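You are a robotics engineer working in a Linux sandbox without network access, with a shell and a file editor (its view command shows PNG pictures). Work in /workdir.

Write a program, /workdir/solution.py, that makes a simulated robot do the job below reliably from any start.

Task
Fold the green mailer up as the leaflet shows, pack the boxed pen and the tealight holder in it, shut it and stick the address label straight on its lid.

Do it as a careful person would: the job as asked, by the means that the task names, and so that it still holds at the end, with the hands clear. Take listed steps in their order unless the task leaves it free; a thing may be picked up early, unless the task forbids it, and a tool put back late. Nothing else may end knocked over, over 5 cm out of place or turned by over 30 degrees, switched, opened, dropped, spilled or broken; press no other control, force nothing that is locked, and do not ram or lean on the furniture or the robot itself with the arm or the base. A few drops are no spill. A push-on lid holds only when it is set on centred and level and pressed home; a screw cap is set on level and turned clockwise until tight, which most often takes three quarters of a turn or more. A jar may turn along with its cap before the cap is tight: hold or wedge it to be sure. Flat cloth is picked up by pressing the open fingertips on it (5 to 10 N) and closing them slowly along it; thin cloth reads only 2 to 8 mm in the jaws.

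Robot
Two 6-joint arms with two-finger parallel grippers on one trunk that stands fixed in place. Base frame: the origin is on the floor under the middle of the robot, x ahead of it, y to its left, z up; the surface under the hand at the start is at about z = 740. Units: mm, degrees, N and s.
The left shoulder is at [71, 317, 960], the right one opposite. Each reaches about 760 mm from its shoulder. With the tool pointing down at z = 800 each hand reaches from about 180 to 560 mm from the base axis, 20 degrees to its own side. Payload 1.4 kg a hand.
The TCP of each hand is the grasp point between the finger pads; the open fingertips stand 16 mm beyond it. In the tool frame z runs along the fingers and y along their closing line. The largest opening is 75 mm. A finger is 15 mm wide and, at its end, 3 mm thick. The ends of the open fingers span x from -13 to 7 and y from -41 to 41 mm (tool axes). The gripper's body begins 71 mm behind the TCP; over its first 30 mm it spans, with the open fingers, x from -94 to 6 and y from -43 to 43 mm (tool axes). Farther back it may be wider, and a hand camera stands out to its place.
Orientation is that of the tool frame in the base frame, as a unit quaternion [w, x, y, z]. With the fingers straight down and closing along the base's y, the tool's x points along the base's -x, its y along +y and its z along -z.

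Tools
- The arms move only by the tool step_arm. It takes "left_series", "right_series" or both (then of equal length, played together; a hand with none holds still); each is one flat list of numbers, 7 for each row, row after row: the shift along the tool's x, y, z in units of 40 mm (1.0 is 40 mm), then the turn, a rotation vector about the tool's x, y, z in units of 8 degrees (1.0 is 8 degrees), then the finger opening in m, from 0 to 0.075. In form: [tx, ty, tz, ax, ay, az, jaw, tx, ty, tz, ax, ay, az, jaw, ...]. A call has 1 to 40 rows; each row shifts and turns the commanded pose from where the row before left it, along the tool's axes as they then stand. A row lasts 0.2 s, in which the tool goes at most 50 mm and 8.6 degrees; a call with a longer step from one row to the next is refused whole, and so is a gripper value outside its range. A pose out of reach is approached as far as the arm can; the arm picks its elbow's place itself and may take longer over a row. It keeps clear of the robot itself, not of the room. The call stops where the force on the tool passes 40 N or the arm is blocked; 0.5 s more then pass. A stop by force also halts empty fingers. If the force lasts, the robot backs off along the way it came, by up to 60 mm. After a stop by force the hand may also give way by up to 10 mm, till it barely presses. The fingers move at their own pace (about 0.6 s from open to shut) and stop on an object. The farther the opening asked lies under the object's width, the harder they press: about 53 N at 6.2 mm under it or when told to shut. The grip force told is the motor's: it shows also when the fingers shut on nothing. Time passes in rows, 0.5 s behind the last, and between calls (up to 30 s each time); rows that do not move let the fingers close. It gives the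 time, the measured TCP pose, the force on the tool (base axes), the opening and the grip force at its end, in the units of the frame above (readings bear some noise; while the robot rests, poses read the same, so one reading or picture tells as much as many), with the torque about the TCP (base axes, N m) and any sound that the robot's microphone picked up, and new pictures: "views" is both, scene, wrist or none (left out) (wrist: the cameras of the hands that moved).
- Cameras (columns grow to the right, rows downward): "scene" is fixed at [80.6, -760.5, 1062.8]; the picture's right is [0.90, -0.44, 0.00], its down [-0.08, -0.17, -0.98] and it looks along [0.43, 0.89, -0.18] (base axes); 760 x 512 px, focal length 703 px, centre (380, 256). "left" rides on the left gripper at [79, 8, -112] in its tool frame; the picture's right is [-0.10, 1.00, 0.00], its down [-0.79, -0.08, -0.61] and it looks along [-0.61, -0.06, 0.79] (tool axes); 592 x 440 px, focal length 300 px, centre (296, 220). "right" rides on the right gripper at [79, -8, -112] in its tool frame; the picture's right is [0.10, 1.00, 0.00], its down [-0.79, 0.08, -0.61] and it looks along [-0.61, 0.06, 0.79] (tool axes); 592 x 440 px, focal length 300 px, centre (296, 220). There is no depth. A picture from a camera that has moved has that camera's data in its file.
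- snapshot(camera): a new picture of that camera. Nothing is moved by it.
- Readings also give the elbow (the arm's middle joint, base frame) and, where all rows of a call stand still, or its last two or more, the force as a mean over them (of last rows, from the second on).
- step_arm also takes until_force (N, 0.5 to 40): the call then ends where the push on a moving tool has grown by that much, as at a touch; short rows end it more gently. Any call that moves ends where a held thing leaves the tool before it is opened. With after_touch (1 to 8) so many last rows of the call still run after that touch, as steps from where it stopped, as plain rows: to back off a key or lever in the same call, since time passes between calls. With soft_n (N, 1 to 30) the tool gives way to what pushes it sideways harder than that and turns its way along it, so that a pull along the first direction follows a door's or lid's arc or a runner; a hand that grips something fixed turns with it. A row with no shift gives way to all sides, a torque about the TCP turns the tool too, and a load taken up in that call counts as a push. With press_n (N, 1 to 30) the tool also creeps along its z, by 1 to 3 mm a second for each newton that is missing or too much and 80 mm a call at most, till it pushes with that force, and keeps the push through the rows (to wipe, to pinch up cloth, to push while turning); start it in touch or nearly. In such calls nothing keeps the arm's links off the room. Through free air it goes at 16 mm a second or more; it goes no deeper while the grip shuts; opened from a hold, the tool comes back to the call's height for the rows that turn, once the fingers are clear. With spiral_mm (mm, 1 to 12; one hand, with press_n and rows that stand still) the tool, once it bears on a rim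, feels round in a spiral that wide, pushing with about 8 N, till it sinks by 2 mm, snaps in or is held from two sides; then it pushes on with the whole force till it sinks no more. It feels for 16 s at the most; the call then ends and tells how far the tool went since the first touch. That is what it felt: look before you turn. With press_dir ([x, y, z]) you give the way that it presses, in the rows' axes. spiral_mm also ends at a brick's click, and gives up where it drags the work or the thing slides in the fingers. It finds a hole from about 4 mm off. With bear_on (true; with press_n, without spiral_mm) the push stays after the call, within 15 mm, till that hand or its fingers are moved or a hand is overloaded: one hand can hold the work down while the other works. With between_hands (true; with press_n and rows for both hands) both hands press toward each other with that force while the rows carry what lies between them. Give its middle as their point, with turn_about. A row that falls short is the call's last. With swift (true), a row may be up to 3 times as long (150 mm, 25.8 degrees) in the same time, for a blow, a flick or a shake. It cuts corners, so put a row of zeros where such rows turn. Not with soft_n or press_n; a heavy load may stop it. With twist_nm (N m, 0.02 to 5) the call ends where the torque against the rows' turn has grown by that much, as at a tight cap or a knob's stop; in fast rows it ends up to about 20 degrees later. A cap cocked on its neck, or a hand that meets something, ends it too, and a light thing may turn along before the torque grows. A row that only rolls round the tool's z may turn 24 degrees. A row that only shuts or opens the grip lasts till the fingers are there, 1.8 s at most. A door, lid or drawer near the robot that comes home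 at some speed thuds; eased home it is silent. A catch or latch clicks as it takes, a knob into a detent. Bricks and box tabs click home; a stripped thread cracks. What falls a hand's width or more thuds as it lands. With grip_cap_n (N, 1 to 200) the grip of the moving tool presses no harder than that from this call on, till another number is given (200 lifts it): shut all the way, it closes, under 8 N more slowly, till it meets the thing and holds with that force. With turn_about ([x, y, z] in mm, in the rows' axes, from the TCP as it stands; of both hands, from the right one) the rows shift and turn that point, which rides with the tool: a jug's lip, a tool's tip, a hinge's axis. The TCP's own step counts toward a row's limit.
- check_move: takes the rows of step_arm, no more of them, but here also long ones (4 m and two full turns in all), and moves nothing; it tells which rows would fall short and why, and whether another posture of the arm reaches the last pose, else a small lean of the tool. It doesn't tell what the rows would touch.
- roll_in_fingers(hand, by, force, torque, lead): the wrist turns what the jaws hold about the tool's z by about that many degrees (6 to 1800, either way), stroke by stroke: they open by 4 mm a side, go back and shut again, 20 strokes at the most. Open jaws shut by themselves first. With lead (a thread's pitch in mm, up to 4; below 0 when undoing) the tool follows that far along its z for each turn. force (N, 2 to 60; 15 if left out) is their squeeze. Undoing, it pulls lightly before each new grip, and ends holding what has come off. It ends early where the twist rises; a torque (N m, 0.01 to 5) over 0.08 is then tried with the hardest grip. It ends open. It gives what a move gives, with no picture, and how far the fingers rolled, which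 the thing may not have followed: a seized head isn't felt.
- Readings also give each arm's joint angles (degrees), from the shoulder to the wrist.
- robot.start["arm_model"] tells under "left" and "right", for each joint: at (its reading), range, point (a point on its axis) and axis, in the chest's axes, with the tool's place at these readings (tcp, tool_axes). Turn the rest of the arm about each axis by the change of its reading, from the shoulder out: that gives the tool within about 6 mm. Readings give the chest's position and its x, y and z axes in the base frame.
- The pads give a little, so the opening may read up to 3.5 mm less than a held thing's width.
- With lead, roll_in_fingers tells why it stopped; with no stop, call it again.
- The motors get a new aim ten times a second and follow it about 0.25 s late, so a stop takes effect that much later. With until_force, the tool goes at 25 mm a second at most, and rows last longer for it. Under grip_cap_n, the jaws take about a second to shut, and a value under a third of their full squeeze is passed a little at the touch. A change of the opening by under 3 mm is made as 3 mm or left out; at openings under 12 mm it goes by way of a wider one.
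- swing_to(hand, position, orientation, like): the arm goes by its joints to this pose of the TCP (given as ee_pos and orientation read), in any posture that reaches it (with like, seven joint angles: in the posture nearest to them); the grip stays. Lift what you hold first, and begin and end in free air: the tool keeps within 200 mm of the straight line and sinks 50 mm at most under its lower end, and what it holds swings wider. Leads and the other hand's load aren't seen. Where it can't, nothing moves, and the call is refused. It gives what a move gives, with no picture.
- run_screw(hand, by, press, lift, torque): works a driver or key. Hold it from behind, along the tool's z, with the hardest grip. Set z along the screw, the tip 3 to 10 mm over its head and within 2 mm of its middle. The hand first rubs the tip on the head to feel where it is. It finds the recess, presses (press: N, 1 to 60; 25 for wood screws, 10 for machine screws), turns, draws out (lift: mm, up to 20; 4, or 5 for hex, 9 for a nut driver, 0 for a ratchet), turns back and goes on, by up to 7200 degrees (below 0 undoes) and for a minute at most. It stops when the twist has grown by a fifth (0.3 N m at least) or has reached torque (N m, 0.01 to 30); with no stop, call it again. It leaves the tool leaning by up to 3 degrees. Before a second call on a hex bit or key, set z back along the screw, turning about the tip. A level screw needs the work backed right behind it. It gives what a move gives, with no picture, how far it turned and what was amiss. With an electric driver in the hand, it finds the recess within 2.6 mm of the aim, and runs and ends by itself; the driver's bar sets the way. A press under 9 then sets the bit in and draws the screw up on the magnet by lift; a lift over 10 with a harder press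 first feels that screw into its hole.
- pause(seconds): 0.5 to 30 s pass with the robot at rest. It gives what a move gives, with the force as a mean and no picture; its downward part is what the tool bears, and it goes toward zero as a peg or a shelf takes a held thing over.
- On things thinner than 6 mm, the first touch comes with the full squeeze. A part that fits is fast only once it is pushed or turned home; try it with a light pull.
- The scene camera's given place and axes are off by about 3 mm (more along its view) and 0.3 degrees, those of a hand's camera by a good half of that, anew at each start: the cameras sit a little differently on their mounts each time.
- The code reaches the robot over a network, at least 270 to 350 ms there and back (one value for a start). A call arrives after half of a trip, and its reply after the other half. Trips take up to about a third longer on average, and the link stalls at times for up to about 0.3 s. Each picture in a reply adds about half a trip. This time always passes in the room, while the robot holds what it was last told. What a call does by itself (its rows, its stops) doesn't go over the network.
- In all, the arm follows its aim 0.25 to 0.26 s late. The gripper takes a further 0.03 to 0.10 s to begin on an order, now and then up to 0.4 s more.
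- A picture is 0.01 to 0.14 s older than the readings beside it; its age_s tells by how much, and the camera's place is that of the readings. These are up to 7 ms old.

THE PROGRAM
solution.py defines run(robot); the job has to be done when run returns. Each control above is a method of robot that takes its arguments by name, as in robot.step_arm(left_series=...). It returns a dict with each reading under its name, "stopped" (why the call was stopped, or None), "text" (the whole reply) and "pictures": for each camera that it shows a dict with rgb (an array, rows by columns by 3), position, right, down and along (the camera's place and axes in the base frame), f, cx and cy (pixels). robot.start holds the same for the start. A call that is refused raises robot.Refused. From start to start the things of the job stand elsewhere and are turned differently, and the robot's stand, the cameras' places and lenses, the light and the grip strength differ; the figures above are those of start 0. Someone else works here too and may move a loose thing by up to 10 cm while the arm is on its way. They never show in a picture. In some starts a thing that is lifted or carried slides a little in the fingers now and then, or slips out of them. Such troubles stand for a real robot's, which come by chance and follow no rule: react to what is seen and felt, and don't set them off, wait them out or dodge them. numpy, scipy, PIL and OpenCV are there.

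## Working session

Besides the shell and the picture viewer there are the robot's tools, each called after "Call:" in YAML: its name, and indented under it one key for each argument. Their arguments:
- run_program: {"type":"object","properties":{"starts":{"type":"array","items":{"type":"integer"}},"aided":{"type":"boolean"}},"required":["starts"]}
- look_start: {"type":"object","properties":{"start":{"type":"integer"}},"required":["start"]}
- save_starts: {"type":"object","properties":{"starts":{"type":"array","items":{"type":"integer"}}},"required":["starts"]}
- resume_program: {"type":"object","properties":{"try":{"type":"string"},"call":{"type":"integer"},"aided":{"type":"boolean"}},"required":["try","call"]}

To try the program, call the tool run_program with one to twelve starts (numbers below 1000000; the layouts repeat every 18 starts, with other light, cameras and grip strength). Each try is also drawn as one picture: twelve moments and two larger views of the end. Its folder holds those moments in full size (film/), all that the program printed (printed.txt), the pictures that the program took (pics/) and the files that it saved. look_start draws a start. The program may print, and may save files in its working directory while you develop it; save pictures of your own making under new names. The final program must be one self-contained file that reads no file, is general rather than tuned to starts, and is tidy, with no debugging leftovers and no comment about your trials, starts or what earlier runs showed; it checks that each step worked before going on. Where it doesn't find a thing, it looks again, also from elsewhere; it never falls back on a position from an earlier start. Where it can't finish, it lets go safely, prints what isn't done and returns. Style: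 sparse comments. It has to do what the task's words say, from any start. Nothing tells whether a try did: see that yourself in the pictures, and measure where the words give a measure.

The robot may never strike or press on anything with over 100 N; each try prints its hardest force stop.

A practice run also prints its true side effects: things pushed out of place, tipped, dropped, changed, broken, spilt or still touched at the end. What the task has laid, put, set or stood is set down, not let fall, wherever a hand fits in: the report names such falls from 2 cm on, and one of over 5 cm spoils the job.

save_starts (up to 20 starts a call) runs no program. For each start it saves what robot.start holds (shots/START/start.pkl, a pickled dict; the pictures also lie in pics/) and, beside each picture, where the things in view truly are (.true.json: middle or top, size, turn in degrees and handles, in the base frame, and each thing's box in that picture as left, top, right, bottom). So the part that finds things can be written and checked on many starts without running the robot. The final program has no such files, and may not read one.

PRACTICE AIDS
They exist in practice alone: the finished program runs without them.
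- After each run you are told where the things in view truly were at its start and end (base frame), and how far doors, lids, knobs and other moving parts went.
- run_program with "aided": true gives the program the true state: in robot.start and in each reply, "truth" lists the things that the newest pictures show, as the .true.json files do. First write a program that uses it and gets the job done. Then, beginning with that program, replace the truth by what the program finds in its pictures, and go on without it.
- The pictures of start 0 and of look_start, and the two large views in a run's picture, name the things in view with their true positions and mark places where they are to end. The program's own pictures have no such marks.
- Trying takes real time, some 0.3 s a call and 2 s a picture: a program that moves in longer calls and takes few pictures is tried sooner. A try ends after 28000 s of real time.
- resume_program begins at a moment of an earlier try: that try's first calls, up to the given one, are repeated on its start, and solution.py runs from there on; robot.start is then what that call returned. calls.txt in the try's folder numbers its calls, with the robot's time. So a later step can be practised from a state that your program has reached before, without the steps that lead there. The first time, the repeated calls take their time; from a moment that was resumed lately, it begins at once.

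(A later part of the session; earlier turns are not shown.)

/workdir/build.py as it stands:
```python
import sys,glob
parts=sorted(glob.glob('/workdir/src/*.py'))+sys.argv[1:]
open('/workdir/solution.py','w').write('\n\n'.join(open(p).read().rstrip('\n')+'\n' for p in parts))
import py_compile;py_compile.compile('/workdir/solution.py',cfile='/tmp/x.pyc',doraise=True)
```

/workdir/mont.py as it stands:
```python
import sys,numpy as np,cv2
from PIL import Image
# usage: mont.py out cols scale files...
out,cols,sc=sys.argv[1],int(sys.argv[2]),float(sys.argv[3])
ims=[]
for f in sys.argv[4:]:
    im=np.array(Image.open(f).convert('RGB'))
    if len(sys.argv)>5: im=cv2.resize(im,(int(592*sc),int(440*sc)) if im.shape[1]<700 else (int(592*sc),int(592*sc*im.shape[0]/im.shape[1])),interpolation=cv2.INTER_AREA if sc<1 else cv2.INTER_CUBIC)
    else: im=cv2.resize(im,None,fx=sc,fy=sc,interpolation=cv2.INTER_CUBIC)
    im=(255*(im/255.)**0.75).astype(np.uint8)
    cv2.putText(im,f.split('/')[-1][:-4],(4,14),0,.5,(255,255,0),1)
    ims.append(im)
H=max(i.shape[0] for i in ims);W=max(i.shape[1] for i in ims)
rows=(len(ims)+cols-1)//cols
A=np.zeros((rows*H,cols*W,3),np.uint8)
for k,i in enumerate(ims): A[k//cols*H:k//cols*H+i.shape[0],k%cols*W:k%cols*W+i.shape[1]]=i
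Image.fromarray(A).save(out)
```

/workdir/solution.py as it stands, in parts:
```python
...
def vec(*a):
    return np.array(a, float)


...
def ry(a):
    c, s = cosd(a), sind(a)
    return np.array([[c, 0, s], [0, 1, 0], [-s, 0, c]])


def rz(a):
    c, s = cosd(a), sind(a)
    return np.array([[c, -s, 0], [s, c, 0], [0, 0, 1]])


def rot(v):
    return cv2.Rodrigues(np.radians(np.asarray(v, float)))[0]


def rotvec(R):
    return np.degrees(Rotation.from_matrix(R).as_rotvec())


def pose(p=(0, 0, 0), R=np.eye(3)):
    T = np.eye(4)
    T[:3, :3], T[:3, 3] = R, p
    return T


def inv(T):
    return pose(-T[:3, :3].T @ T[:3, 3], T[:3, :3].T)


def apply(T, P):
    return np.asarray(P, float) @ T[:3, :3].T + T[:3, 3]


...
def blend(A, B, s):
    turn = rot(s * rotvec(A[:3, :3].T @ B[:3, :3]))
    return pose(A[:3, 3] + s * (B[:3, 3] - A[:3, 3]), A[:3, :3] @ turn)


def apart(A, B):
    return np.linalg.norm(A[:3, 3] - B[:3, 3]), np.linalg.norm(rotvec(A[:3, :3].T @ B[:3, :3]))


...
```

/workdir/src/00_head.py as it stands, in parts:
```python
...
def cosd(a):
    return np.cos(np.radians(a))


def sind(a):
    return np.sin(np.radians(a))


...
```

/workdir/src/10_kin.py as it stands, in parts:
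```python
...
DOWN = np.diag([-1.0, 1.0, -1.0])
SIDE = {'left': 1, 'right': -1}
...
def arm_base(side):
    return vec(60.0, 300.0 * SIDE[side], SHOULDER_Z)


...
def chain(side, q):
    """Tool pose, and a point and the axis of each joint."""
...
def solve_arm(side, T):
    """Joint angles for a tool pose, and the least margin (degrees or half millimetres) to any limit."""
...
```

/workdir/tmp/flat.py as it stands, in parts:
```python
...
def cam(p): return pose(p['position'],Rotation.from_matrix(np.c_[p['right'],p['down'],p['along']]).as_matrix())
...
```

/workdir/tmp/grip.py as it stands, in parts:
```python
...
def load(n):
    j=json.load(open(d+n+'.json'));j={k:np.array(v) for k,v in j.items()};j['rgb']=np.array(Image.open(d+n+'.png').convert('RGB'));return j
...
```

```bash
cd /workdir
cat > tmp/calib_off.py <<'E'
import sys,pickle;sys.path.insert(0,'/workdir');sys.path.insert(0,'/workdir/tmp')
from solution import *
from flat import cam,proj
D=pickle.load(open('tmp/D.pkl','rb'));out={}
for s in (1,3,9):
  for h in SIDE:
    DD=[d for d in D if d['s']==s and d['r']['hand']==h and d['n']>100 and d['e']<.3]
    Q=[solve_arm(h,read(d['r'],h))[0] for d in DD]
    Tt=[d['M']@d['C']@inv(inv(read(d['r'],h))@cam(d['p'])) for d in DD]
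    def res(x):
        r=[]
        for q,T in zip(Q,Tt):
            E=true_pose(h,q,x);r.append(np.r_[(E-T)[:3,3],rotvec(E[:3,:3]@T[:3,:3].T)*4])
        return np.r_[np.ravel(r)/.7,x/ERROR_SPREAD]
    x=least_squares(res,np.zeros(24),loss='soft_l1').x;out[s,h]=x;print(x.round(2).tolist())
pickle.dump(out,open('tmp/cal.pkl','wb'))
E
cat >> src/10_kin.py <<'E'


# Errors of the readings: joint offsets, give under gravity, tool offset, base offset.
ERROR_SPREAD = vec(2, 2, 2, 3, 2, 2, .001, .1, .15, .5, .6, .1, 4, 4, 4, .5, .5, .5, 9, 9, 6, .7, .7, .7)


def true_pose(side, q, error):
    T, points, axes = chain(side, q)
    masses = ((1, (points[1] + points[2]) / 2, 1.3), (2, (points[2] + points[3]) / 2, 1.0),
              (3, (points[3] + points[4]) / 2, 0.45), (4, points[4], 0.4), (5, apply(T, (-40, 0, -90)), 0.7))
    torque = np.zeros(6)
    for last, centre, mass in masses:
        lever = centre - points[:last + 1]
        torque[:last + 1] += (axes[:last + 1, 1] * lever[:, 0] - axes[:last + 1, 0] * lever[:, 1]) * mass * 0.00981
    base = pose(arm_base(side))
    mount = base @ pose(error[18:21], rot(error[21:24])) @ inv(base)
    return mount @ chain(side, q + error[:6] + error[6:12] * torque)[0] @ pose(error[12:15], rot(error[15:18]))
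E
python3 build.py exp/collect.py; python3 tmp/calib_off.py
cat > exp/base.py <<'E'
import pickle,os,time
np.set_printoptions(precision=1,suppress=True,linewidth=220)
def read(r,h):
    q=r[h+'_orientation'];return pose(r[h+'_ee_pos'],Rotation.from_quat([q[1],q[2],q[3],q[0]]).as_matrix())
SHORT={'front wall':'F','back wall':'B','right front ear':'RFe','left front ear':'LFe','right back ear':'RBe','left back ear':'LBe','right outer wall':'Ro','left outer wall':'Lo','right wall top':'Rt','left wall top':'Lt','right inner wall':'Ri','left inner wall':'Li','lid':'lid','tuck flap':'tuck','left lid wing':'Lw','right lid wing':'Rw'}
def tool(az,tilt,spin): return rz(az)@ry(-tilt)@rz(spin)@DOWN
def at(p,R,tip=(0,0,16)): return pose(np.array(p,float)-R@np.array(tip,float),R)
class X:
    def __init__(s,robot,start):
        s.robot=robot;s.r=robot.start;c=pickle.load(open('/workdir/tmp/cal.pkl','rb'))
        s.err={h:c[start,h] for h in SIDE};s.cmd={h:read(s.r,h) for h in SIDE};s.jaw={h:s.r[h+'_finger_gap'] for h in SIDE};s.n=0
        s.ang={};s.see();s.M=s.Mt.copy()
    def see(s):
        for t in s.r.get('truth',[]):
            if t['name']=='green mailer': s.Mt=pose((t['centre'][0],t['centre'][1],740),rz(t['yaw']));s.m=t
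            if t['name'][13:] in SHORT: s.ang[SHORT[t['name'][13:]]]=t['now']
    def true(s,h,T): return true_pose(h,solve_arm(h,T)[0],s.err[h])
    def aim(s,h,T):
        A=T
        for i in range(4): A=A@inv(s.true(h,A))@T
        return A
    def now(s,h): return inv(s.M)@s.true(h,read(s.r,h))
    def go(s,h,Ts,jaw=None,mm=30,deg=8,tip=(0,0,16),say=True,**k):
        if jaw is not None: s.jaw[h]=jaw
        if isinstance(Ts,np.ndarray): Ts=[Ts]
        rows=[];P=s.cmd[h]
        for T in Ts:
            B=s.aim(h,s.M@T);A=P;d,a=apart(A,B);n=int(max(1,np.ceil(d/mm),np.ceil(a/deg)))
            if solve_arm(h,B)[1]<0: print('  UNREACH',solve_arm(h,B))
            for i in range(1,n+1):
                Q=blend(A,B,i/n);D=inv(P)@Q;P=Q
                rows+=list(D[:3,3]/40)+list(rotvec(D[:3,:3])/8)+[s.jaw[h]/1000]
        for i in range(0,len(rows),280):
            s.r=s.robot.step_arm(**{h+'_series':rows[i:i+280]},**(k if i+280>=len(rows) else {}));s.n+=1
        s.cmd[h]=P;s.see();r=s.r
        extra=[l for l in r['text'].split('\n') if not any(w in l for w in ('_ee_pos','_orientation','_wrist_','_finger_gap','_grasp_force','_joint angles','_elbow','chest','joints allow')) and not l.startswith('t:')]
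        if r['stopped'] or any('short' in l for l in extra): s.cmd[h]=read(r,h)
        if say or extra: print(s.n,h[0],'want',apply(Ts[-1],tip),'got',apply(s.now(h),tip),'F',s.M[:3,:3].T@r[h+'_wrist_force'],'gap',r[h+'_finger_gap'],'M',(inv(s.M)@s.Mt)[:2,3],s.m['yaw'],s.m['centre'][2],s.m['tilt'],{k:int(v) for k,v in s.ang.items() if abs(v)>=1},r['stopped'] or '',*extra)
        return r
E
cat > exp/e1.py <<'E'
def run(robot):
    x=X(robot,3)
    x.go('right',at((220,-90,120),tool(180,30,-90)),jaw=40)
    H=tool(-30,25,0)
    x.go('left',at((20,-85,40),H),jaw=0,views='both')
    for z in (15,8,5,3,1,-1,-3,-5): x.go('left',at((20,-85,z),H),mm=8,tip=(0,0,16))
    R=tool(180,45,-90);print(R)
    y=23*(1 if R[2,1]<0 else -1);tip=(0,y,16)
    g=lambda u,z,**k:x.go('right',at((u,-90,z),R,tip),tip=tip,**k)
    g(165,30,views='both')
    for z in (10,5,2,0,-2): g(165,z,mm=8)
    for u in (158,154,152,150,148,146): g(u,-1,mm=4)
    g(146,-1,views='both')
    for u,z in ((145,2),(145,5),(144,8),(142,12),(138,14),(130,14),(120,14)): g(u,z,mm=4)
    g(120,14,views='both')
    g(150,14);g(170,14)
E
python3 build.py exp/base.py exp/e1.py
```

```text
[0.22, -0.62, 0.04, -4.11, -1.6, 0.41, -0.0, 0.05, 0.03, 0.23, 1.04, 0.0, 3.27, 1.54, -2.01, 0.05, -0.14, -0.04, -12.82, 2.07, 3.11, 0.24, -0.26, 0.03]
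[0.07, 1.21, 0.55, 2.04, -1.65, -2.14, -0.0, 0.03, -0.05, 0.71, 0.63, 0.0, -0.52, -2.52, 0.99, 0.02, -0.15, 0.12, 10.22, 1.64, -1.72, 0.15, -1.65, 0.01]
[0.22, -0.32, 0.17, -2.51, -0.16, 0.94, -0.0, 0.05, 0.03, 0.35, -0.03, 0.0, -0.63, 0.38, -1.29, -0.08, -0.09, -0.06, -9.41, -0.73, -0.98, 0.15, -0.62, 0.03]
[-0.16, 0.38, -0.06, -1.5, 1.79, 1.7, -0.0, 0.04, 0.05, 0.45, 0.23, 0.0, -1.68, 0.11, 1.99, -0.04, -0.06, -0.08, -3.8, -1.05, 0.77, -0.56, -1.03, -0.02]
[0.2, -0.13, 0.55, -1.27, 1.57, 1.59, -0.0, 0.04, 0.02, 0.34, 0.54, -0.0, 2.89, 0.46, -3.47, -0.02, -0.02, -0.08, -4.67, -4.71, 2.55, 0.36, -0.58, 0.02]
[0.16, 0.0, 0.19, 1.94, 0.49, -0.93, -0.0, 0.02, -0.04, 0.72, 0.11, 0.0, 3.05, 1.39, -1.53, -0.18, -0.21, 0.04, 13.24, -5.57, 0.16, -0.3, 0.16, 0.02]
```

Call:
run_program:
  starts: [3]
  aided: true

```text
start 3: the program ran to its end; ended at 43 s after 33 calls; force stops 0; side effects: ml box front is still touched; picture: runs/005_start3/film.png
truly, at the start (base frame, mm): green mailer middle [384.0, -3.0, 741.0], turned -75.0 degrees; boxed pen middle [456.0, 402.0, 758.0], turned -58.0 degrees; green mailer inside top [387.0, -2.0, 743.0], turned -75.0 degrees; tealight holder middle [388.0, 339.0, 759.0], turned -60.0 degrees; address label middle [360.0, -433.0, 815.0], turned -111.0 degrees; green mailer right front ear middle [326.0, -144.0, 741.0], turned to -0.0 degrees (shut 90.0, open 0.0); green mailer front wall middle [294.0, -27.0, 741.0], turned to 0.0 degrees (shut 90.0, open 0.0); green mailer right outer wall middle [418.0, -131.0, 741.0], turned to -0.0 degrees (shut 90.0, open 0.0); green mailer left inner wall middle [330.0, 198.0, 741.0], turned to 0.0 degrees (shut 90.0, open 0.0); green mailer left wall top middle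 [339.0, 162.0, 741.0], turned to 0.0 degrees (shut 90.0, open 0.0); green mailer right wall top middle [428.0, -168.0, 741.0], turned to 0.0 degrees (shut 90.0, open 0.0); green mailer left outer wall middle [349.0, 126.0, 741.0], turned to -0.0 degrees (shut 90.0, open 0.0); green mailer right inner wall middle [437.0, -204.0, 741.0], turned to 0.0 degrees (shut 90.0, open 0.0); green mailer left back ear middle [441.0, 138.0, 741.0], turned to 0.0 degrees (shut 90.0, open 0.0); green mailer left front ear middle [263.0, 91.0, 741.0], turned to -0.0 degrees (shut 90.0, open 0.0); green mailer right back ear middle [504.0, -96.0, 741.0], turned to 0.0 degrees (shut 90.0, open 0.0)
truly, at the end (base frame, mm): green mailer middle [384.0, -3.0, 741.0], turned -75.0 degrees; boxed pen middle [456.0, 402.0, 758.0], turned -58.0 degrees; green mailer inside top [388.0, -2.0, 743.0], turned -75.0 degrees; tealight holder middle [388.0, 339.0, 759.0], turned -60.0 degrees; address label middle [360.0, -433.0, 815.0], turned -111.0 degrees; green mailer front wall middle [294.0, -27.0, 741.0], turned to 0.0 degrees (shut 90.0, open 0.0); green mailer right front ear middle [326.0, -144.0, 742.0], turned to 0.1 degrees (shut 90.0, open 0.0); green mailer right wall top middle [428.0, -168.0, 742.0], turned to -0.0 degrees (shut 90.0, open 0.0); green mailer right outer wall middle [418.0, -131.0, 741.0], turned to 0.0 degrees (shut 90.0, open 0.0); green mailer right inner wall middle [437.0, -204.0, 742.0], turned to -0.0 degrees (shut 90.0, open 0.0); green mailer left front ear middle [263.0, 90.0, 741.0], turned to 0.0 degrees (shut 90.0, open 0.0); green mailer left outer wall middle [349.0, 125.0, 741.0], turned to 0.0 degrees (shut 90.0, open 0.0); green mailer back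 wall middle [474.0, 21.0, 741.0], turned to -0.0 degrees (shut 90.0, open 0.0); green mailer right back ear middle [504.0, -96.0, 741.0], turned to 0.0 degrees (shut 90.0, open 0.0); green mailer left wall top middle [339.0, 162.0, 742.0], turned to -0.0 degrees (shut 90.0, open 0.0); green mailer left back ear middle [441.0, 138.0, 741.0], turned to -0.0 degrees (shut 90.0, open 0.0)
truly, parts that move: green mailer right front ear turns from 90 (shut) to 0 (open) degrees: -0 at the start, -0 to 0.1 on the way, 0.1 at the end; green mailer front wall turns from 90 (shut) to 0 (open) degrees: 0 at the start, 0 to 0 on the way, 0 at the end; green mailer right outer wall turns from 90 (shut) to 0 (open) degrees: -0 at the start, -0 to -0 on the way, 0 at the end; green mailer left inner wall turns from 90 (shut) to 0 (open) degrees: 0 at the start, 0 to 0 on the way, 0 at the end; green mailer left wall top turns from 90 (shut) to 0 (open) degrees: 0 at the start, 0 to 0 on the way, -0 at the end; green mailer right wall top turns from 90 (shut) to 0 (open) degrees: 0 at the start, 0 to 0 on the way, -0 at the end; green mailer left outer wall turns from 90 (shut) to 0 (open) degrees: -0 at the start, -0 to -0 on the way, 0 at the end; green mailer right inner wall turns from 90 (shut) to 0 (open) degrees: 0 at the start, 0 to 0 on the way, -0 at the end
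75.0 741.0 0 {} 
12 r want [165. -90.  10.] got [166.5 -89.   11.2] F [-0.2  2.3  2.4] gap 40.0 M [0. 0.] -75.0 741.0 0 {} 
13 r want [165. -90.   5.] got [165.6 -89.8   6. ] F [-0.7  0.1  0.5] gap 40.0 M [0. 0.] -75.0 741.0 0 {} 
14 r want [165. -90.   2.] got [166.  -89.5   3.7] F [ 1.  -0.3  1.8] gap 40.0 M [0. 0.] -75.0 741.0 0 {} 
15 r want [165. -90.   0.] got [165.9 -90.7   1.2] F [ 0.  -2.3  1. ] gap 40.0 M [0. 0.] -75.0 741.0 0 {} 
16 r want [165. -90.  -2.] got [165.7 -90.4  -0.6] F [-0.6 -0.7  0.6] gap 40.0 M [0. 0.] -75.0 741.0 0 {} 
17 r want [158. -90.  -1.] got [162.8 -88.9  -0.4] F [2.5 1.4 0.6] gap 40.0 M [0. 0.] -75.0 741.0 0 {} 
18 r want [154. -90.  -1.] got [159.5 -88.6  -0.4] F [3.1 2.1 1.7] gap 40.0 M [0. 0.] -75.0 741.0 0 {} 
19 r want [152. -90.  -1.] got [157.7 -88.2  -0.7] F [3.2 1.8 1.3] gap 40.0 M [0. 0.] -75.0 741.0 0 {} 
20 r want [150. -90.  -1.] got [153.9 -88.1  -0.6] F [0.6 0.2 0. ] gap 40.0 M [0. 0.] -75.0 741.0 0 {} 
21 r want [148. -90.  -1.] got [153.3 -88.3  -0.5] F [2.8 1.5 1.2] gap 40.0 M [0. 0.] -75.0 741.0 0 {} 
22 r want [146. -90.  -1.] got [149.2 -88.3  -0.6] F [2.1 1.7 0.4] gap 40.0 M [0. 0.] -75.0 741.0 0 {} 
23 r want [146. -90.  -1.] got [149.1 -88.4  -0.6] F [1.7 2.1 0.5] gap 40.0 M [0. 0.] -75.0 741.0 0 {}  left_mean force: [-1.79, 2.27, 5.9] right_mean force: [1.87, -1.05, 0.35]
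24 r want [145. -90.   2.] got [149.3 -89.4  -0.2] F [ 1.2  0.5 -1. ] gap 40.0 M [0. 0.] -75.0 741.0 0 {} 
25 r want [145. -90.   5.] got [149.2 -88.9   1.9] F [ 1.   1.3 -2. ] gap 40.0 M [0. 0.] -75.0 741.0 0 {} 
26 r want [144. -90.   8.] got [146.  -90.    4.5] F [-0.1  1.3 -1.1] gap 40.0 M [0. 0.] -75.0 741.0 0 {} 
27 r want [142. -90.  12.] got [144.4 -89.3   8.8] F [ 1.6  1.4 -1.8] gap 40.0 M [0. 0.] -75.0 741.0 0 {} 
28 r want [138. -90.  14.] got [140.4 -90.4  11.1] F [ 0.3  1.7 -2. ] gap 40.0 M [0. 0.] -75.0 741.0 0 {} 
29 r want [130. -90.  14.] got [132.1 -91.6  10.6] F [ 0.3  1.2 -1.2] gap 40.0 M [0. 0.] -75.0 741.0 0 {} 
30 r want [120. -90.  14.] got [121.  -91.4  11.4] F [ 0.1  0.7 -1. ] gap 40.0 M [0. 0.] -75.0 741.0 0 {} 
31 r want [120. -90.  14.] got [121.1 -91.5  11.5] F [ 1.1  1.  -0.7] gap 40.0 M [0. 0.] -75.0 741.0 0 {}  left_mean force: [-1.75, 2.54, 6.39] right_mean force: [1.51, -0.25, -0.71]
32 r want [150. -90.  14.] got [149.3 -89.7  15.8] F [-0.9 -0.8  0.4] gap 40.0 M [0. 0.] -75.0 741.0 0 {} 
33 r want [170. -90.  14.] got [168.9 -90.   15.1] F [-1.4 -1.6  0.7] gap 40.0 M [0. 0.] -75.0 741.0 0 {}
```

```bash
cd /workdir; head -14 runs/005_start3/printed.txt | cut -c1-170; cd runs/005_start3/pics; ls *.png;  python3 ../../../mont.py /workdir/tmp/m.png 2 1.1 $(ls *scene.png | sed -n 4p) $(ls *right.png | sed -n 3p)
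```

```text
1 r want [220. -90. 120.] got [220.1 -90.8 119.4] F [-1.   0.4  0.8] gap 40.0 M [0. 0.] -75.0 741.0 0 {} 
2 l want [ 20. -85.  40.] got [ 17.4 -84.8  40.8] F [-7.7 -3.8  1.4] gap 0.0 M [0. 0.] -75.0 741.0 0 {} 
3 l want [ 20. -85.  15.] got [ 20.5 -83.5  18.3] F [-1.9 -0.6  1.5] gap 0.0 M [0. 0.] -75.0 741.0 0 {} 
4 l want [ 20. -85.   8.] got [ 20.6 -83.   10.9] F [-0.5 -0.4  1. ] gap 0.0 M [0. 0.] -75.0 741.0 0 {} 
5 l want [ 20. -85.   5.] got [ 21.  -83.7   8.2] F [1.8 1.7 0.9] gap 0.0 M [0. 0.] -75.0 741.0 0 {} 
6 l want [ 20. -85.   3.] got [ 20.2 -84.    6.2] F [2.9 2.2 0.3] gap 0.0 M [0. 0.] -75.0 741.0 0 {} 
7 l want [ 20. -85.   1.] got [ 20.1 -83.8   5.9] F [-2.  -0.7  2.7] gap 0.0 M [0. 0.] -75.0 741.0 0 {} 
8 l want [ 20. -85.  -1.] got [ 20.1 -84.    5.8] F [-1.   0.3  4.5] gap 0.0 M [0. 0.] -75.0 741.0 0 {} 
9 l want [ 20. -85.  -3.] got [ 20.1 -84.    5.7] F [-1.6 -0.2  5.4] gap 0.0 M [0. 0.] -75.0 741.0 0 {} 
10 l want [ 20. -85.  -5.] got [ 20.2 -84.    5.7] F [-7.  -1.   7.8] gap 0.0 M [0. 0.] -75.0 741.0 0 {} 
[[-0.  -0.7 -0.7]
 [-1.   0.   0. ]
 [-0.   0.7 -0.7]]
11 r want [165. -90.  30.] got [166.2 -90.6  30.5] F [ 0.2 -0.7  0. ] gap 40.0 M [0. 0.] -75.0 741.0 0 {} 
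000_left.png
000_right.png
000_scene.png
002_left.png
002_scene.png
012_right.png
012_scene.png
026_right.png
026_scene.png
035_right.png
035_scene.png
```

View /workdir/tmp/m.png

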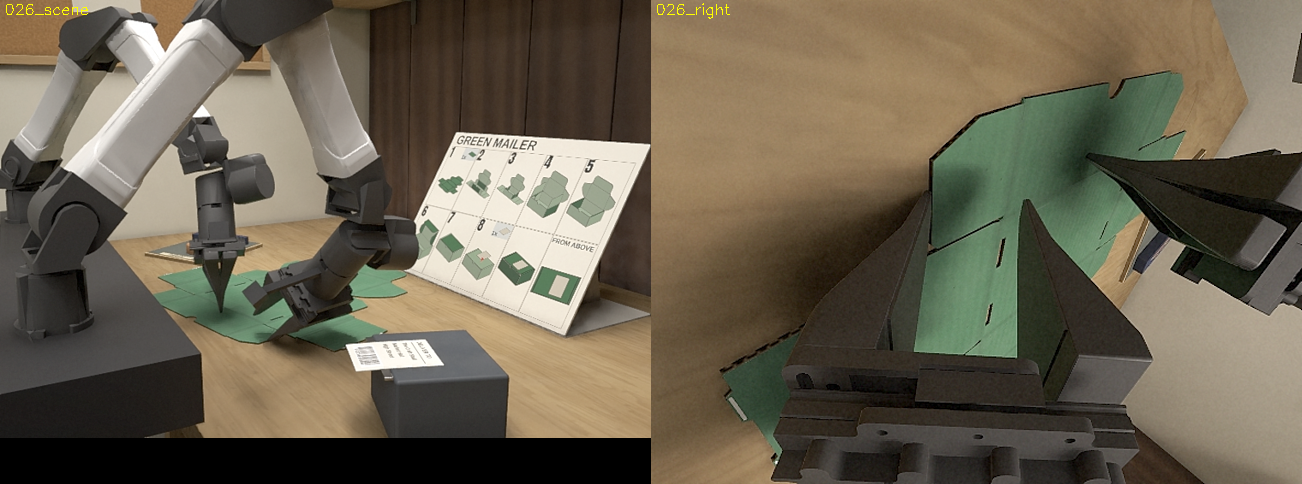

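```bash
cd /workdir; cat > exp/e1.py <<'E'
def run(robot):
    x=X(robot,3)
    R=tool(180,45,-90)
    y=23*(1 if R[2,1]<0 else -1);tip=(0,y,16)
    x.jaw['right']=40
    g=lambda u,z,**k:x.go('right',at((u,-90,z),R,tip),tip=tip,**k)
    g(165,-1)
    for u in (155,150,146,142,138,134): g(u,-3,mm=4)
    g(134,-3,views='both')
    for u,z in ((134,1),(134,4),(134,7),(134,10),(134,14),(128,14),(120,14)): g(u,z,mm=4)
    g(120,14,views='both')
    g(150,14);g(170,14)
E
python3 build.py exp/base.py exp/e1.py
```

```text
(no output)
```

Call:
resume_program:
  try: "runs/005_start3"
  call: 15
  aided: true

```text
start 3: the program ran to its end; ended at 44 s after 18 calls; force stops 0; side effects: ml box front is still touched; picture: runs/006_start3/film.png
truly, at the start (base frame, mm): green mailer middle [384.0, -3.0, 741.0], turned -75.0 degrees; boxed pen middle [456.0, 402.0, 758.0], turned -58.0 degrees; green mailer inside top [387.0, -2.0, 743.0], turned -75.0 degrees; tealight holder middle [388.0, 339.0, 759.0], turned -60.0 degrees; address label middle [360.0, -433.0, 815.0], turned -111.0 degrees; green mailer right front ear middle [326.0, -144.0, 741.0], turned to -0.0 degrees (shut 90.0, open 0.0); green mailer front wall middle [294.0, -27.0, 741.0], turned to 0.0 degrees (shut 90.0, open 0.0); green mailer right outer wall middle [418.0, -131.0, 741.0], turned to -0.0 degrees (shut 90.0, open 0.0); green mailer left inner wall middle [330.0, 198.0, 741.0], turned to 0.0 degrees (shut 90.0, open 0.0); green mailer left wall top middle [339.0, 162.0, 741.0], turned to 0.0 degrees (shut 90.0, open 0.0); green mailer right wall top middle [428.0, -168.0, 741.0], turned to 0.0 degrees (shut 90.0, open 0.0); green mailer left outer wall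 middle [349.0, 126.0, 741.0], turned to -0.0 degrees (shut 90.0, open 0.0); green mailer right inner wall middle [437.0, -204.0, 741.0], turned to 0.0 degrees (shut 90.0, open 0.0); green mailer left back ear middle [441.0, 138.0, 741.0], turned to 0.0 degrees (shut 90.0, open 0.0); green mailer left front ear middle [263.0, 91.0, 741.0], turned to -0.0 degrees (shut 90.0, open 0.0); green mailer right back ear middle [504.0, -96.0, 741.0], turned to 0.0 degrees (shut 90.0, open 0.0)
truly, at the end (base frame, mm): green mailer middle [384.0, -2.0, 741.0], turned -75.0 degrees; boxed pen middle [456.0, 402.0, 758.0], turned -58.0 degrees; green mailer inside top [387.0, -1.0, 743.0], turned -75.0 degrees; tealight holder middle [388.0, 339.0, 759.0], turned -60.0 degrees; address label middle [360.0, -433.0, 815.0], turned -111.0 degrees; green mailer front wall middle [293.0, -26.0, 741.0], turned to 0.0 degrees (shut 90.0, open 0.0); green mailer right front ear middle [326.0, -143.0, 741.0], turned to 0.0 degrees (shut 90.0, open 0.0); green mailer right wall top middle [427.0, -167.0, 742.0], turned to -0.0 degrees (shut 90.0, open 0.0); green mailer right outer wall middle [418.0, -131.0, 742.0], turned to 0.0 degrees (shut 90.0, open 0.0); green mailer right inner wall middle [437.0, -203.0, 742.0], turned to -0.0 degrees (shut 90.0, open 0.0); green mailer left front ear middle [263.0, 91.0, 742.0], turned to 0.0 degrees (shut 90.0, open 0.0); green mailer left outer wall middle [349.0, 126.0, 742.0], turned to 0.0 degrees (shut 90.0, open 0.0); green mailer back wall middle [474.0, 22.0, 742.0], turned to -0.0 degrees (shut 90.0, open 0.0); green mailer right back ear middle [504.0, -96.0, 742.0], turned to 0.0 degrees (shut 90.0, open 0.0); green mailer left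 wall top middle [340.0, 163.0, 742.0], turned to -0.0 degrees (shut 90.0, open 0.0); green mailer left back ear middle [441.0, 139.0, 742.0], turned to 0.0 degrees (shut 90.0, open 0.0)
truly, parts that move: green mailer right front ear turns from 90 (shut) to 0 (open) degrees: -0 at the start, -0 to -0 on the way, 0 at the end; green mailer front wall turns from 90 (shut) to 0 (open) degrees: 0 at the start, 0 to 0 on the way, 0 at the end; green mailer right outer wall turns from 90 (shut) to 0 (open) degrees: -0 at the start, -0 to -0 on the way, 0 at the end; green mailer left inner wall turns from 90 (shut) to 0 (open) degrees: 0 at the start, 0 to 0 on the way, 0 at the end; green mailer left wall top turns from 90 (shut) to 0 (open) degrees: 0 at the start, 0 to 0 on the way, -0 at the end; green mailer right wall top turns from 90 (shut) to 0 (open) degrees: 0 at the start, 0 to 0 on the way, -0 at the end; green mailer left outer wall turns from 90 (shut) to 0 (open) degrees: -0 at the start, -0 to -0 on the way, 0 at the end; green mailer right inner wall turns from 90 (shut) to 0 (open) degrees: 0 at the start, 0 to 0 on the way, -0 at the end
1 r want [165. -90.  -1.] got [165.8 -89.6  -0.6] F [-1.3 -5.1  2.8] gap 40.0 M [0. 0.] -75.0 741.0 0 {} 
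2 r want [155. -90.  -3.] got [162.7 -88.1  -0.8] F [5.4 1.2 2.6] gap 40.0 M [0. 0.] -75.0 741.0 0 {} 
3 r want [150. -90.  -3.] got [157.9 -86.3  -0.6] F [5.4 1.1 3.2] gap 40.0 M [0. 0.] -75.0 741.0 0 {} 
4 r want [146. -90.  -3.] got [152.5 -85.   -0.9] F [5.3 2.  5.2] gap 40.0 M [0. 0.] -75.0 741.0 0 {} 
5 r want [142. -90.  -3.] got [149.2 -84.7  -0.8] F [4.9 1.2 3.3] gap 40.0 M [0. 0.] -75.0 741.0 0 {} 
6 r want [138. -90.  -3.] got [148.5 -84.6  -0.7] F [5.8 1.1 3. ] gap 40.0 M [0. 0.] -75.0 741.0 0 {} 
7 r want [134. -90.  -3.] got [147.6 -84.4  -0.7] F [8.1 0.3 4.1] gap 40.0 M [-1.   0.3] -75.0 741.0 0 {} 
8 r want [134. -90.  -3.] got [147.5 -84.5  -0.8] F [7.5 1.9 3.8] gap 40.0 M [-1.   0.3] -75.0 741.0 0 {}  left_mean force: [-1.72, 2.81, 6.51] right_mean force: [3.14, -7.29, 4.03]
9 r want [134. -90.   1.] got [147.6 -85.8  -0.3] F [5.  0.2 2.6] gap 40.0 M [-1.2 -0.7] -75.0 741.0 0 {} 
10 r want [134. -90.   4.] got [147.5 -85.8  -0.2] F [6.5 1.8 0.6] gap 40.3 M [-1.2 -0.7] -75.0 741.0 0 {} 
11 r want [134. -90.   7.] got [147.6 -87.1   0.5] F [ 6.5  1.8 -0.6] gap 40.3 M [-1.2 -0.7] -75.0 741.0 0 {} 
12 r want [134. -90.  10.] got [140.4 -88.5   4.5] F [ 0.7  1.2 -1.5] gap 40.0 M [-1.2 -0.7] -75.0 741.0 0 {} 
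13 r want [134. -90.  14.] got [137.2 -89.6   9. ] F [-0.   1.9 -0.9] gap 40.0 M [-1.2 -0.7] -75.0 741.0 0 {} 
14 r want [128. -90.  14.] got [130.1 -91.2   9.8] F [ 1.1  0.9 -1.9] gap 40.0 M [-1.   0.3] -75.0 741.0 0 {} 
15 r want [120. -90.  14.] got [121.2 -91.7  10.7] F [-0.3 -1.8  1.1] gap 40.0 M [-1.   0.3] -75.0 741.0 0 {} 
16 r want [120. -90.  14.] got [121.3 -91.7  10.8] F [ 0.8  1.4 -0.1] gap 40.0 M [-1.   0.3] -75.0 741.0 0 {}  left_mean force: [-1.72, 2.63, 6.33] right_mean force: [1.13, -0.63, -0.38]
17 r want [150. -90.  14.] got [148.3 -89.9  14.4] F [-2.9 -4.5  1.8] gap 40.0 M [-1.   0.3] -75.0 741.0 0 {} 
18 r want [170. -90.  14.] got [168.2 -88.9  13.9] F [ 0.1  4.  -1.7] gap 40.0 M [-1.   0.3] -75.0 741.0 0 {}
```

```bash
cd /workdir; sed -i "s/'M',(inv(s.M)@s.Mt)\[:2,3\],s.m\['yaw'\],s.m\['centre'\]\[2\],s.m\['tilt'\]/'M',(inv(s.M)@s.Mt)[:2,3].round(0),int(s.m['yaw']),'' if s.m['tilt']<1 else s.m['tilt']/; s/'_elbow','chest'/'_elbow','mean force','chest'/" exp/base.py; cat > exp/e1.py <<'E'
def run(robot):
    x=X(robot,3)
    x.jaw['right']=40
    for tilt in (20,8,30,62):
        R=tool(180,tilt,-90)
        y=23*(1 if R[2,1]<0 else -1);tip=(0,y,16)
        g=lambda u,z,**k:x.go('right',at((u,-90,z),R,tip),tip=tip,**k)
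        print('tilt',tilt)
        g(160,12,say=False);g(158,-1,mm=4,say=False)
        g(137,-3,mm=3)
        for u,z in ((137,6),(137,10),(137,14)): g(u,z,mm=2)
        if x.ang['RFe']>3: break
    g(130,20,views='both')
    g(150,24);g(170,24)
E
python3 build.py exp/base.py exp/e1.py
```

```text
(no output)
```

Call:
resume_program:
  try: "runs/005_start3"
  call: 11
  aided: true

```text
start 3: the program ran to its end; ended at 31 s after 9 calls; force stops 0; side effects: ml box front is still touched; picture: runs/007_start3/film.png
truly, at the start (base frame, mm): green mailer middle [384.0, -3.0, 741.0], turned -75.0 degrees; boxed pen middle [456.0, 402.0, 758.0], turned -58.0 degrees; green mailer inside top [387.0, -2.0, 743.0], turned -75.0 degrees; tealight holder middle [388.0, 339.0, 759.0], turned -60.0 degrees; address label middle [360.0, -433.0, 815.0], turned -111.0 degrees; green mailer right front ear middle [326.0, -144.0, 741.0], turned to -0.0 degrees (shut 90.0, open 0.0); green mailer front wall middle [294.0, -27.0, 741.0], turned to 0.0 degrees (shut 90.0, open 0.0); green mailer right outer wall middle [418.0, -131.0, 741.0], turned to -0.0 degrees (shut 90.0, open 0.0); green mailer left inner wall middle [330.0, 198.0, 741.0], turned to 0.0 degrees (shut 90.0, open 0.0); green mailer left wall top middle [339.0, 162.0, 741.0], turned to 0.0 degrees (shut 90.0, open 0.0); green mailer right wall top middle [428.0, -168.0, 741.0], turned to 0.0 degrees (shut 90.0, open 0.0); green mailer left outer wall middle [349.0, 126.0, 741.0], turned to -0.0 degrees (shut 90.0, open 0.0); green mailer right inner wall middle [437.0, -204.0, 741.0], turned to 0.0 degrees (shut 90.0, open 0.0); green mailer left back ear middle [441.0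, 138.0, 741.0], turned to 0.0 degrees (shut 90.0, open 0.0); green mailer left front ear middle [263.0, 91.0, 741.0], turned to -0.0 degrees (shut 90.0, open 0.0); green mailer right back ear middle [504.0, -96.0, 741.0], turned to 0.0 degrees (shut 90.0, open 0.0)
truly, at the end (base frame, mm): green mailer middle [384.0, -3.0, 741.0], turned -75.0 degrees; boxed pen middle [456.0, 402.0, 758.0], turned -58.0 degrees; green mailer inside top [387.0, -2.0, 743.0], turned -75.0 degrees; tealight holder middle [388.0, 339.0, 759.0], turned -60.0 degrees; address label middle [360.0, -433.0, 815.0], turned -111.0 degrees; green mailer front wall middle [294.0, -27.0, 741.0], turned to 0.0 degrees (shut 90.0, open 0.0); green mailer right front ear middle [326.0, -144.0, 742.0], turned to 0.8 degrees (shut 90.0, open 0.0); green mailer right wall top middle [428.0, -168.0, 742.0], turned to -0.0 degrees (shut 90.0, open 0.0); green mailer right outer wall middle [418.0, -131.0, 742.0], turned to 0.0 degrees (shut 90.0, open 0.0); green mailer right inner wall middle [437.0, -204.0, 742.0], turned to -0.0 degrees (shut 90.0, open 0.0); green mailer left front ear middle [263.0, 91.0, 741.0], turned to 0.0 degrees (shut 90.0, open 0.0); green mailer left outer wall middle [349.0, 126.0, 742.0], turned to 0.0 degrees (shut 90.0, open 0.0); green mailer back wall middle [474.0, 21.0, 742.0], turned to -0.0 degrees (shut 90.0, open 0.0); green mailer right back ear middle [504.0, -96.0, 742.0], turned to -0.0 degrees (shut 90.0, open 0.0); green mailer left wall top middle [339.0, 162.0, 742.0], turned to -0.0 degrees (shut 90.0, open 0.0); green mailer left back ear middle [441.0, 138.0, 742.0], turned to -0.0 degrees (shut 90.0, open 0.0)
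truly, parts that move: green mailer right front ear turns from 90 (shut) to 0 (open) degrees: -0 at the start, -0 to 15.9 on the way, 0.8 at the end; green mailer front wall turns from 90 (shut) to 0 (open) degrees: 0 at the start, 0 to 0 on the way, 0 at the end; green mailer right outer wall turns from 90 (shut) to 0 (open) degrees: -0 at the start, -0 to -0 on the way, 0 at the end; green mailer left inner wall turns from 90 (shut) to 0 (open) degrees: 0 at the start, 0 to 0 on the way, 0 at the end; green mailer left wall top turns from 90 (shut) to 0 (open) degrees: 0 at the start, 0 to 0 on the way, -0 at the end; green mailer right wall top turns from 90 (shut) to 0 (open) degrees: 0 at the start, 0 to 0 on the way, -0 at the end; green mailer left outer wall turns from 90 (shut) to 0 (open) degrees: -0 at the start, -0 to -0 on the way, 0 at the end; green mailer right inner wall turns from 90 (shut) to 0 (open) degrees: 0 at the start, 0 to 0 on the way, -0 at the end
tilt 20
3 r want [137. -90.  -3.] got [149.3 -88.4  -1.5] F [ 4.3 -0.3  4.3] gap 40.3 M [0. 0.] -75  {} 
4 r want [137. -90.   6.] got [149.4 -88.7   0.6] F [ 4.2  2.9 -2.5] gap 40.3 M [0. 0.] -75  {'RFe': 1} 
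5 r want [137. -90.  10.] got [149.2 -88.8   4.5] F [ 3.1  0.2 -1.1] gap 40.3 M [0. 0.] -75  {'RFe': 6} 
6 r want [137. -90.  14.] got [148.9 -88.9   7.4] F [ 3.9  0.9 -1.6] gap 40.3 M [0. 0.] -75  {'RFe': 9} 
7 r want [130. -90.  20.] got [146.7 -88.5  13.8] F [ 6.1 -3.5  0.5] gap 40.3 M [0. 0.] -75  {'RFe': 15} 
8 r want [150. -90.  24.] got [150.2 -91.6  19.8] F [-1.5 -0.6 -1.4] gap 40.0 M [0. 0.] -75  {} 
9 r want [170. -90.  24.] got [170.3 -91.1  20.9] F [-0.6  1.7 -2.9] gap 40.0 M [0. 0.] -75  {}
```

```bash
cd /workdir
cat > exp/e1.py <<'E'
def run(robot):
    x=X(robot,3)
    x.jaw['right']=0
    R=tool(180,14,-90)
    y=3*(1 if R[2,1]<0 else -1);tip=(0,-y,16)
    g=lambda u,z,**k:x.go('right',at((u,-90,z),R,tip),tip=tip,**k)
    g(160,12,say=False);g(158,0,mm=4,say=False)
    g(137,-2,mm=3)
    arc=lambda r,a:(94.8+r*cosd(a),1.5+r*sind(a))
    x.go('right',[at((arc(43,a)[0],-90,arc(43,a)[1]+4),R,tip) for a in (5,15,25,35,45)],tip=tip,mm=4)
    g(*arc(35,45),mm=4)
    R=tool(180,25,-90)
    prev=45
    for a in (60,90,110,130,150,165,178):
        x.go('right',[at((arc(42,b)[0],-90,arc(42,b)[1]),R,tip) for b in np.linspace(prev,a,4)],tip=tip,mm=10)
        prev=max(20,a-80)
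        x.go('right',[at((arc(42,b)[0],-90,arc(42,b)[1]),R,tip) for b in np.linspace(a,prev,5)],tip=tip,mm=10)
    x.r=robot.pause(seconds=20);x.see();print(x.ang['RFe'])
    g(170,70,views='both')
E
python3 build.py exp/base.py exp/e1.py
```

```text
(no output)
```

Call:
resume_program:
  try: "runs/005_start3"
  call: 11
  aided: true

```text
start 3: the program ran to its end; ended at 87 s after 21 calls; force stops 0; side effects: ml box front is still touched; picture: runs/008_start3/film.png
truly, at the start (base frame, mm): green mailer middle [384.0, -3.0, 741.0], turned -75.0 degrees; boxed pen middle [456.0, 402.0, 758.0], turned -58.0 degrees; green mailer inside top [387.0, -2.0, 743.0], turned -75.0 degrees; tealight holder middle [388.0, 339.0, 759.0], turned -60.0 degrees; address label middle [360.0, -433.0, 815.0], turned -111.0 degrees; green mailer right front ear middle [326.0, -144.0, 741.0], turned to -0.0 degrees (shut 90.0, open 0.0); green mailer front wall middle [294.0, -27.0, 741.0], turned to 0.0 degrees (shut 90.0, open 0.0); green mailer right outer wall middle [418.0, -131.0, 741.0], turned to -0.0 degrees (shut 90.0, open 0.0); green mailer left inner wall middle [330.0, 198.0, 741.0], turned to 0.0 degrees (shut 90.0, open 0.0); green mailer left wall top middle [339.0, 162.0, 741.0], turned to 0.0 degrees (shut 90.0, open 0.0); green mailer right wall top middle [428.0, -168.0, 741.0], turned to 0.0 degrees (shut 90.0, open 0.0); green mailer left outer wall middle [349.0, 126.0, 741.0], turned to -0.0 degrees (shut 90.0, open 0.0); green mailer right inner wall middle [437.0, -204.0, 741.0], turned to 0.0 degrees (shut 90.0, open 0.0); green mailer left back ear middle [441.0, 138.0, 741.0], turned to 0.0 degrees (shut 90.0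, open 0.0); green mailer left front ear middle [263.0, 91.0, 741.0], turned to -0.0 degrees (shut 90.0, open 0.0); green mailer right back ear middle [504.0, -96.0, 741.0], turned to 0.0 degrees (shut 90.0, open 0.0)
truly, at the end (base frame, mm): green mailer middle [384.0, 1.0, 742.0], turned -75.0 degrees; boxed pen middle [456.0, 402.0, 758.0], turned -58.0 degrees; green mailer inside top [388.0, 2.0, 743.0], turned -75.0 degrees; tealight holder middle [388.0, 339.0, 759.0], turned -60.0 degrees; address label middle [360.0, -433.0, 815.0], turned -111.0 degrees; green mailer front wall middle [294.0, -22.0, 741.0], turned to 0.0 degrees (shut 90.0, open 0.0); green mailer right front ear middle [326.0, -139.0, 742.0], turned to 0.1 degrees (shut 90.0, open 0.0); green mailer right wall top middle [428.0, -164.0, 742.0], turned to -0.0 degrees (shut 90.0, open 0.0); green mailer right inner wall middle [437.0, -200.0, 742.0], turned to -0.0 degrees (shut 90.0, open 0.0); green mailer right outer wall middle [418.0, -127.0, 742.0], turned to 0.0 degrees (shut 90.0, open 0.0); green mailer left front ear middle [264.0, 95.0, 742.0], turned to 0.0 degrees (shut 90.0, open 0.0); green mailer left outer wall middle [350.0, 130.0, 742.0], turned to 0.0 degrees (shut 90.0, open 0.0); green mailer back wall middle [475.0, 25.0, 742.0], turned to -0.0 degrees (shut 90.0, open 0.0); green mailer left wall top middle [341.0, 167.0, 742.0], turned to -0.0 degrees (shut 90.0, open 0.0); green mailer right back ear middle [504.0, -92.0, 742.0], turned to 0.0 degrees (shut 90.0, open 0.0); green mailer left back ear middle [442.0, 142.0, 742.0], turned to 0.0 degrees (shut 90.0, open 0.0)
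truly, parts that move: green mailer right front ear turns from 90 (shut) to 0 (open) degrees: -0 at the start, -0 to 0.1 on the way, 0.1 at the end; green mailer front wall turns from 90 (shut) to 0 (open) degrees: 0 at the start, 0 to 0 on the way, 0 at the end; green mailer right outer wall turns from 90 (shut) to 0 (open) degrees: -0 at the start, -0 to -0 on the way, 0 at the end; green mailer left inner wall turns from 90 (shut) to 0 (open) degrees: 0 at the start, 0 to 0 on the way, 0 at the end; green mailer left wall top turns from 90 (shut) to 0 (open) degrees: 0 at the start, 0 to 0 on the way, -0 at the end; green mailer right wall top turns from 90 (shut) to 0 (open) degrees: 0 at the start, 0 to 0 on the way, -0 at the end; green mailer left outer wall turns from 90 (shut) to 0 (open) degrees: -0 at the start, -0 to -0 on the way, 0 at the end; green mailer right inner wall turns from 90 (shut) to 0 (open) degrees: 0 at the start, 0 to 0 on the way, -0 at the end
3 r want [137. -90.  -2.] got [146.  -88.9  -0.6] F [ 3.2 -1.   3.3] gap 0.0 M [0. 0.] -75  {} 
4 r want [125.2 -90.   35.9] got [127.4 -90.1  31.7] F [ 0.4 -0.3 -1. ] gap 0.0 M [0. 0.] -75  {} 
5 r want [119.5 -90.   26.2] got [121.7 -88.   27. ] F [0.2 0.6 0.4] gap 0.0 M [0. 0.] -75  {} 
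6 r want [115.8 -90.   37.9] got [116.  -88.9  35.3] F [ 0.5  0.9 -1.2] gap 0.0 M [0. 0.] -75  {} 
7 r want [134.3 -90.   15.9] got [132.4 -87.8  17.6] F [-0.2  0.4  0.3] gap 0.0 M [0. 0.] -75  {} 
8 r want [ 94.8 -90.   43.5] got [ 95.  -90.2  41.8] F [ 1.5  7.2 -2.3] gap 0.0 M [0. 0.] -75  {} 
9 r want [134.3 -90.   15.9] got [132.6 -88.6  17.3] F [-0.6 -0.   1.1] gap 0.0 M [0. 0.] -75  {} 
10 r want [ 80.4 -90.   41. ] got [ 80.4 -91.5  40.3] F [ 0.6 -3.2  0.5] gap 0.0 M [0. 0.] -75  {} 
11 r want [131.2 -90.   22.5] got [129.6 -88.8  23.4] F [-1.4 -1.4  1.3] gap 0.0 M [0. 0.] -75  {} 
12 r want [ 67.8 -90.   33.7] got [ 69.9 -89.4  36.2] F [ 3.  -1.6  2.3] gap 0.0 M [0. 0.] -75  {} 
13 r want [121.8 -90.   33.7] got [119.7 -87.6  35.1] F [-1.  -0.7  0.5] gap 0.0 M [0. 0.] -75  {} 
14 r want [ 58.4 -90.   22.5] got [ 68.4 -88.8  36. ] F [ 9.1 -2.7  9.1] gap 0.0 M [-1.  0.] -75  {} 
15 r want [109.2 -90.   41. ] got [107.7 -88.7  40.5] F [-0.7  5.8 -1.9] gap 0.0 M [-1.  0.] -75  {} 
16 r want [ 54.2 -90.   12.4] got [ 65.8 -87.4  35.7] F [12.3 -4.1 14.5] gap 0.0 M [-2.  1.] -75  {} 
17 r want [ 98.5 -90.   43.3] got [ 95.2 -89.9  41.3] F [-0.   0.3 -0.6] gap 0.0 M [-2.  1.] -75  {} 
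18 r want [ 52.8 -90.    3. ] got [ 61.6 -85.5  35.1] F [12.4 -3.  19.9] gap 0.0 M [-5.  1.] -75  {} 
19 r want [ 89.  -90.   43.1] got [ 84.2 -88.1  42.5] F [-0.8 -0.2 -0.8] gap 0.0 M [-5.  1.] -75  {} 
0.1
20 r want [170. -90.  70.] got [167.9 -91.1  68.7] F [-0.9 -0.6 -3. ] gap 0.0 M [-4.  1.] -75  {}
```

```bash
cd /workdir; cat > exp/e1.py <<'E'
def run(robot):
    x=X(robot,3)
    H=tool(-10,35,0)
    x.go('left',at((20,-85,30),tool(-30,25,0)),say=False)
    x.go('left',at((-30,-85,20),H),say=False)
    x.go('left',at((-30,-85,-7),H),mm=6)
    x.jaw['right']=30
    R=tool(180,20,-90)
    tip=(0,-15,16)
    g=lambda u,z,**k:x.go('right',at((u,-90,z),R,tip),tip=tip,**k)
    g(157,12,say=False);g(155,0,mm=4,say=False)
    g(134,-2,mm=3)
    arc=lambda r,a:(94.8+r*cosd(a),1.5+r*sind(a))
    x.go('right',[at((arc(40,a)[0],-90,arc(40,a)[1]+4),R,tip) for a in (5,15,25,35,45)],tip=tip,mm=4)
    g(*arc(30,40),mm=4)
    if x.ang['RFe']<10: return
    R=tool(180,25,-90)
    g(*arc(45,15),mm=4)
    x.jaw['right']=70;tip=(0,-35,16)
    prev=15
    for a in (60,90,110,130,150,165,178):
        if a==130: 
            g(*arc(45,prev));g(*arc(70,prev));x.jaw['right']=0;tip=(0,0,16);g(*arc(70,prev));g(*arc(45,prev))
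        x.go('right',[at((arc(42,b)[0],-90,arc(42,b)[1]),R,tip) for b in np.linspace(prev,a,4)],tip=tip,mm=10)
        prev=max(15,a-100)
        x.go('right',[at((arc(42,b)[0],-90,arc(42,b)[1]),R,tip) for b in np.linspace(a,prev,5)],tip=tip,mm=10)
    x.r=robot.pause(seconds=20);x.see();print(x.ang['RFe'])
    g(170,70,views='both')
E
python3 build.py exp/base.py exp/e1.py
```

```text
(no output)
```

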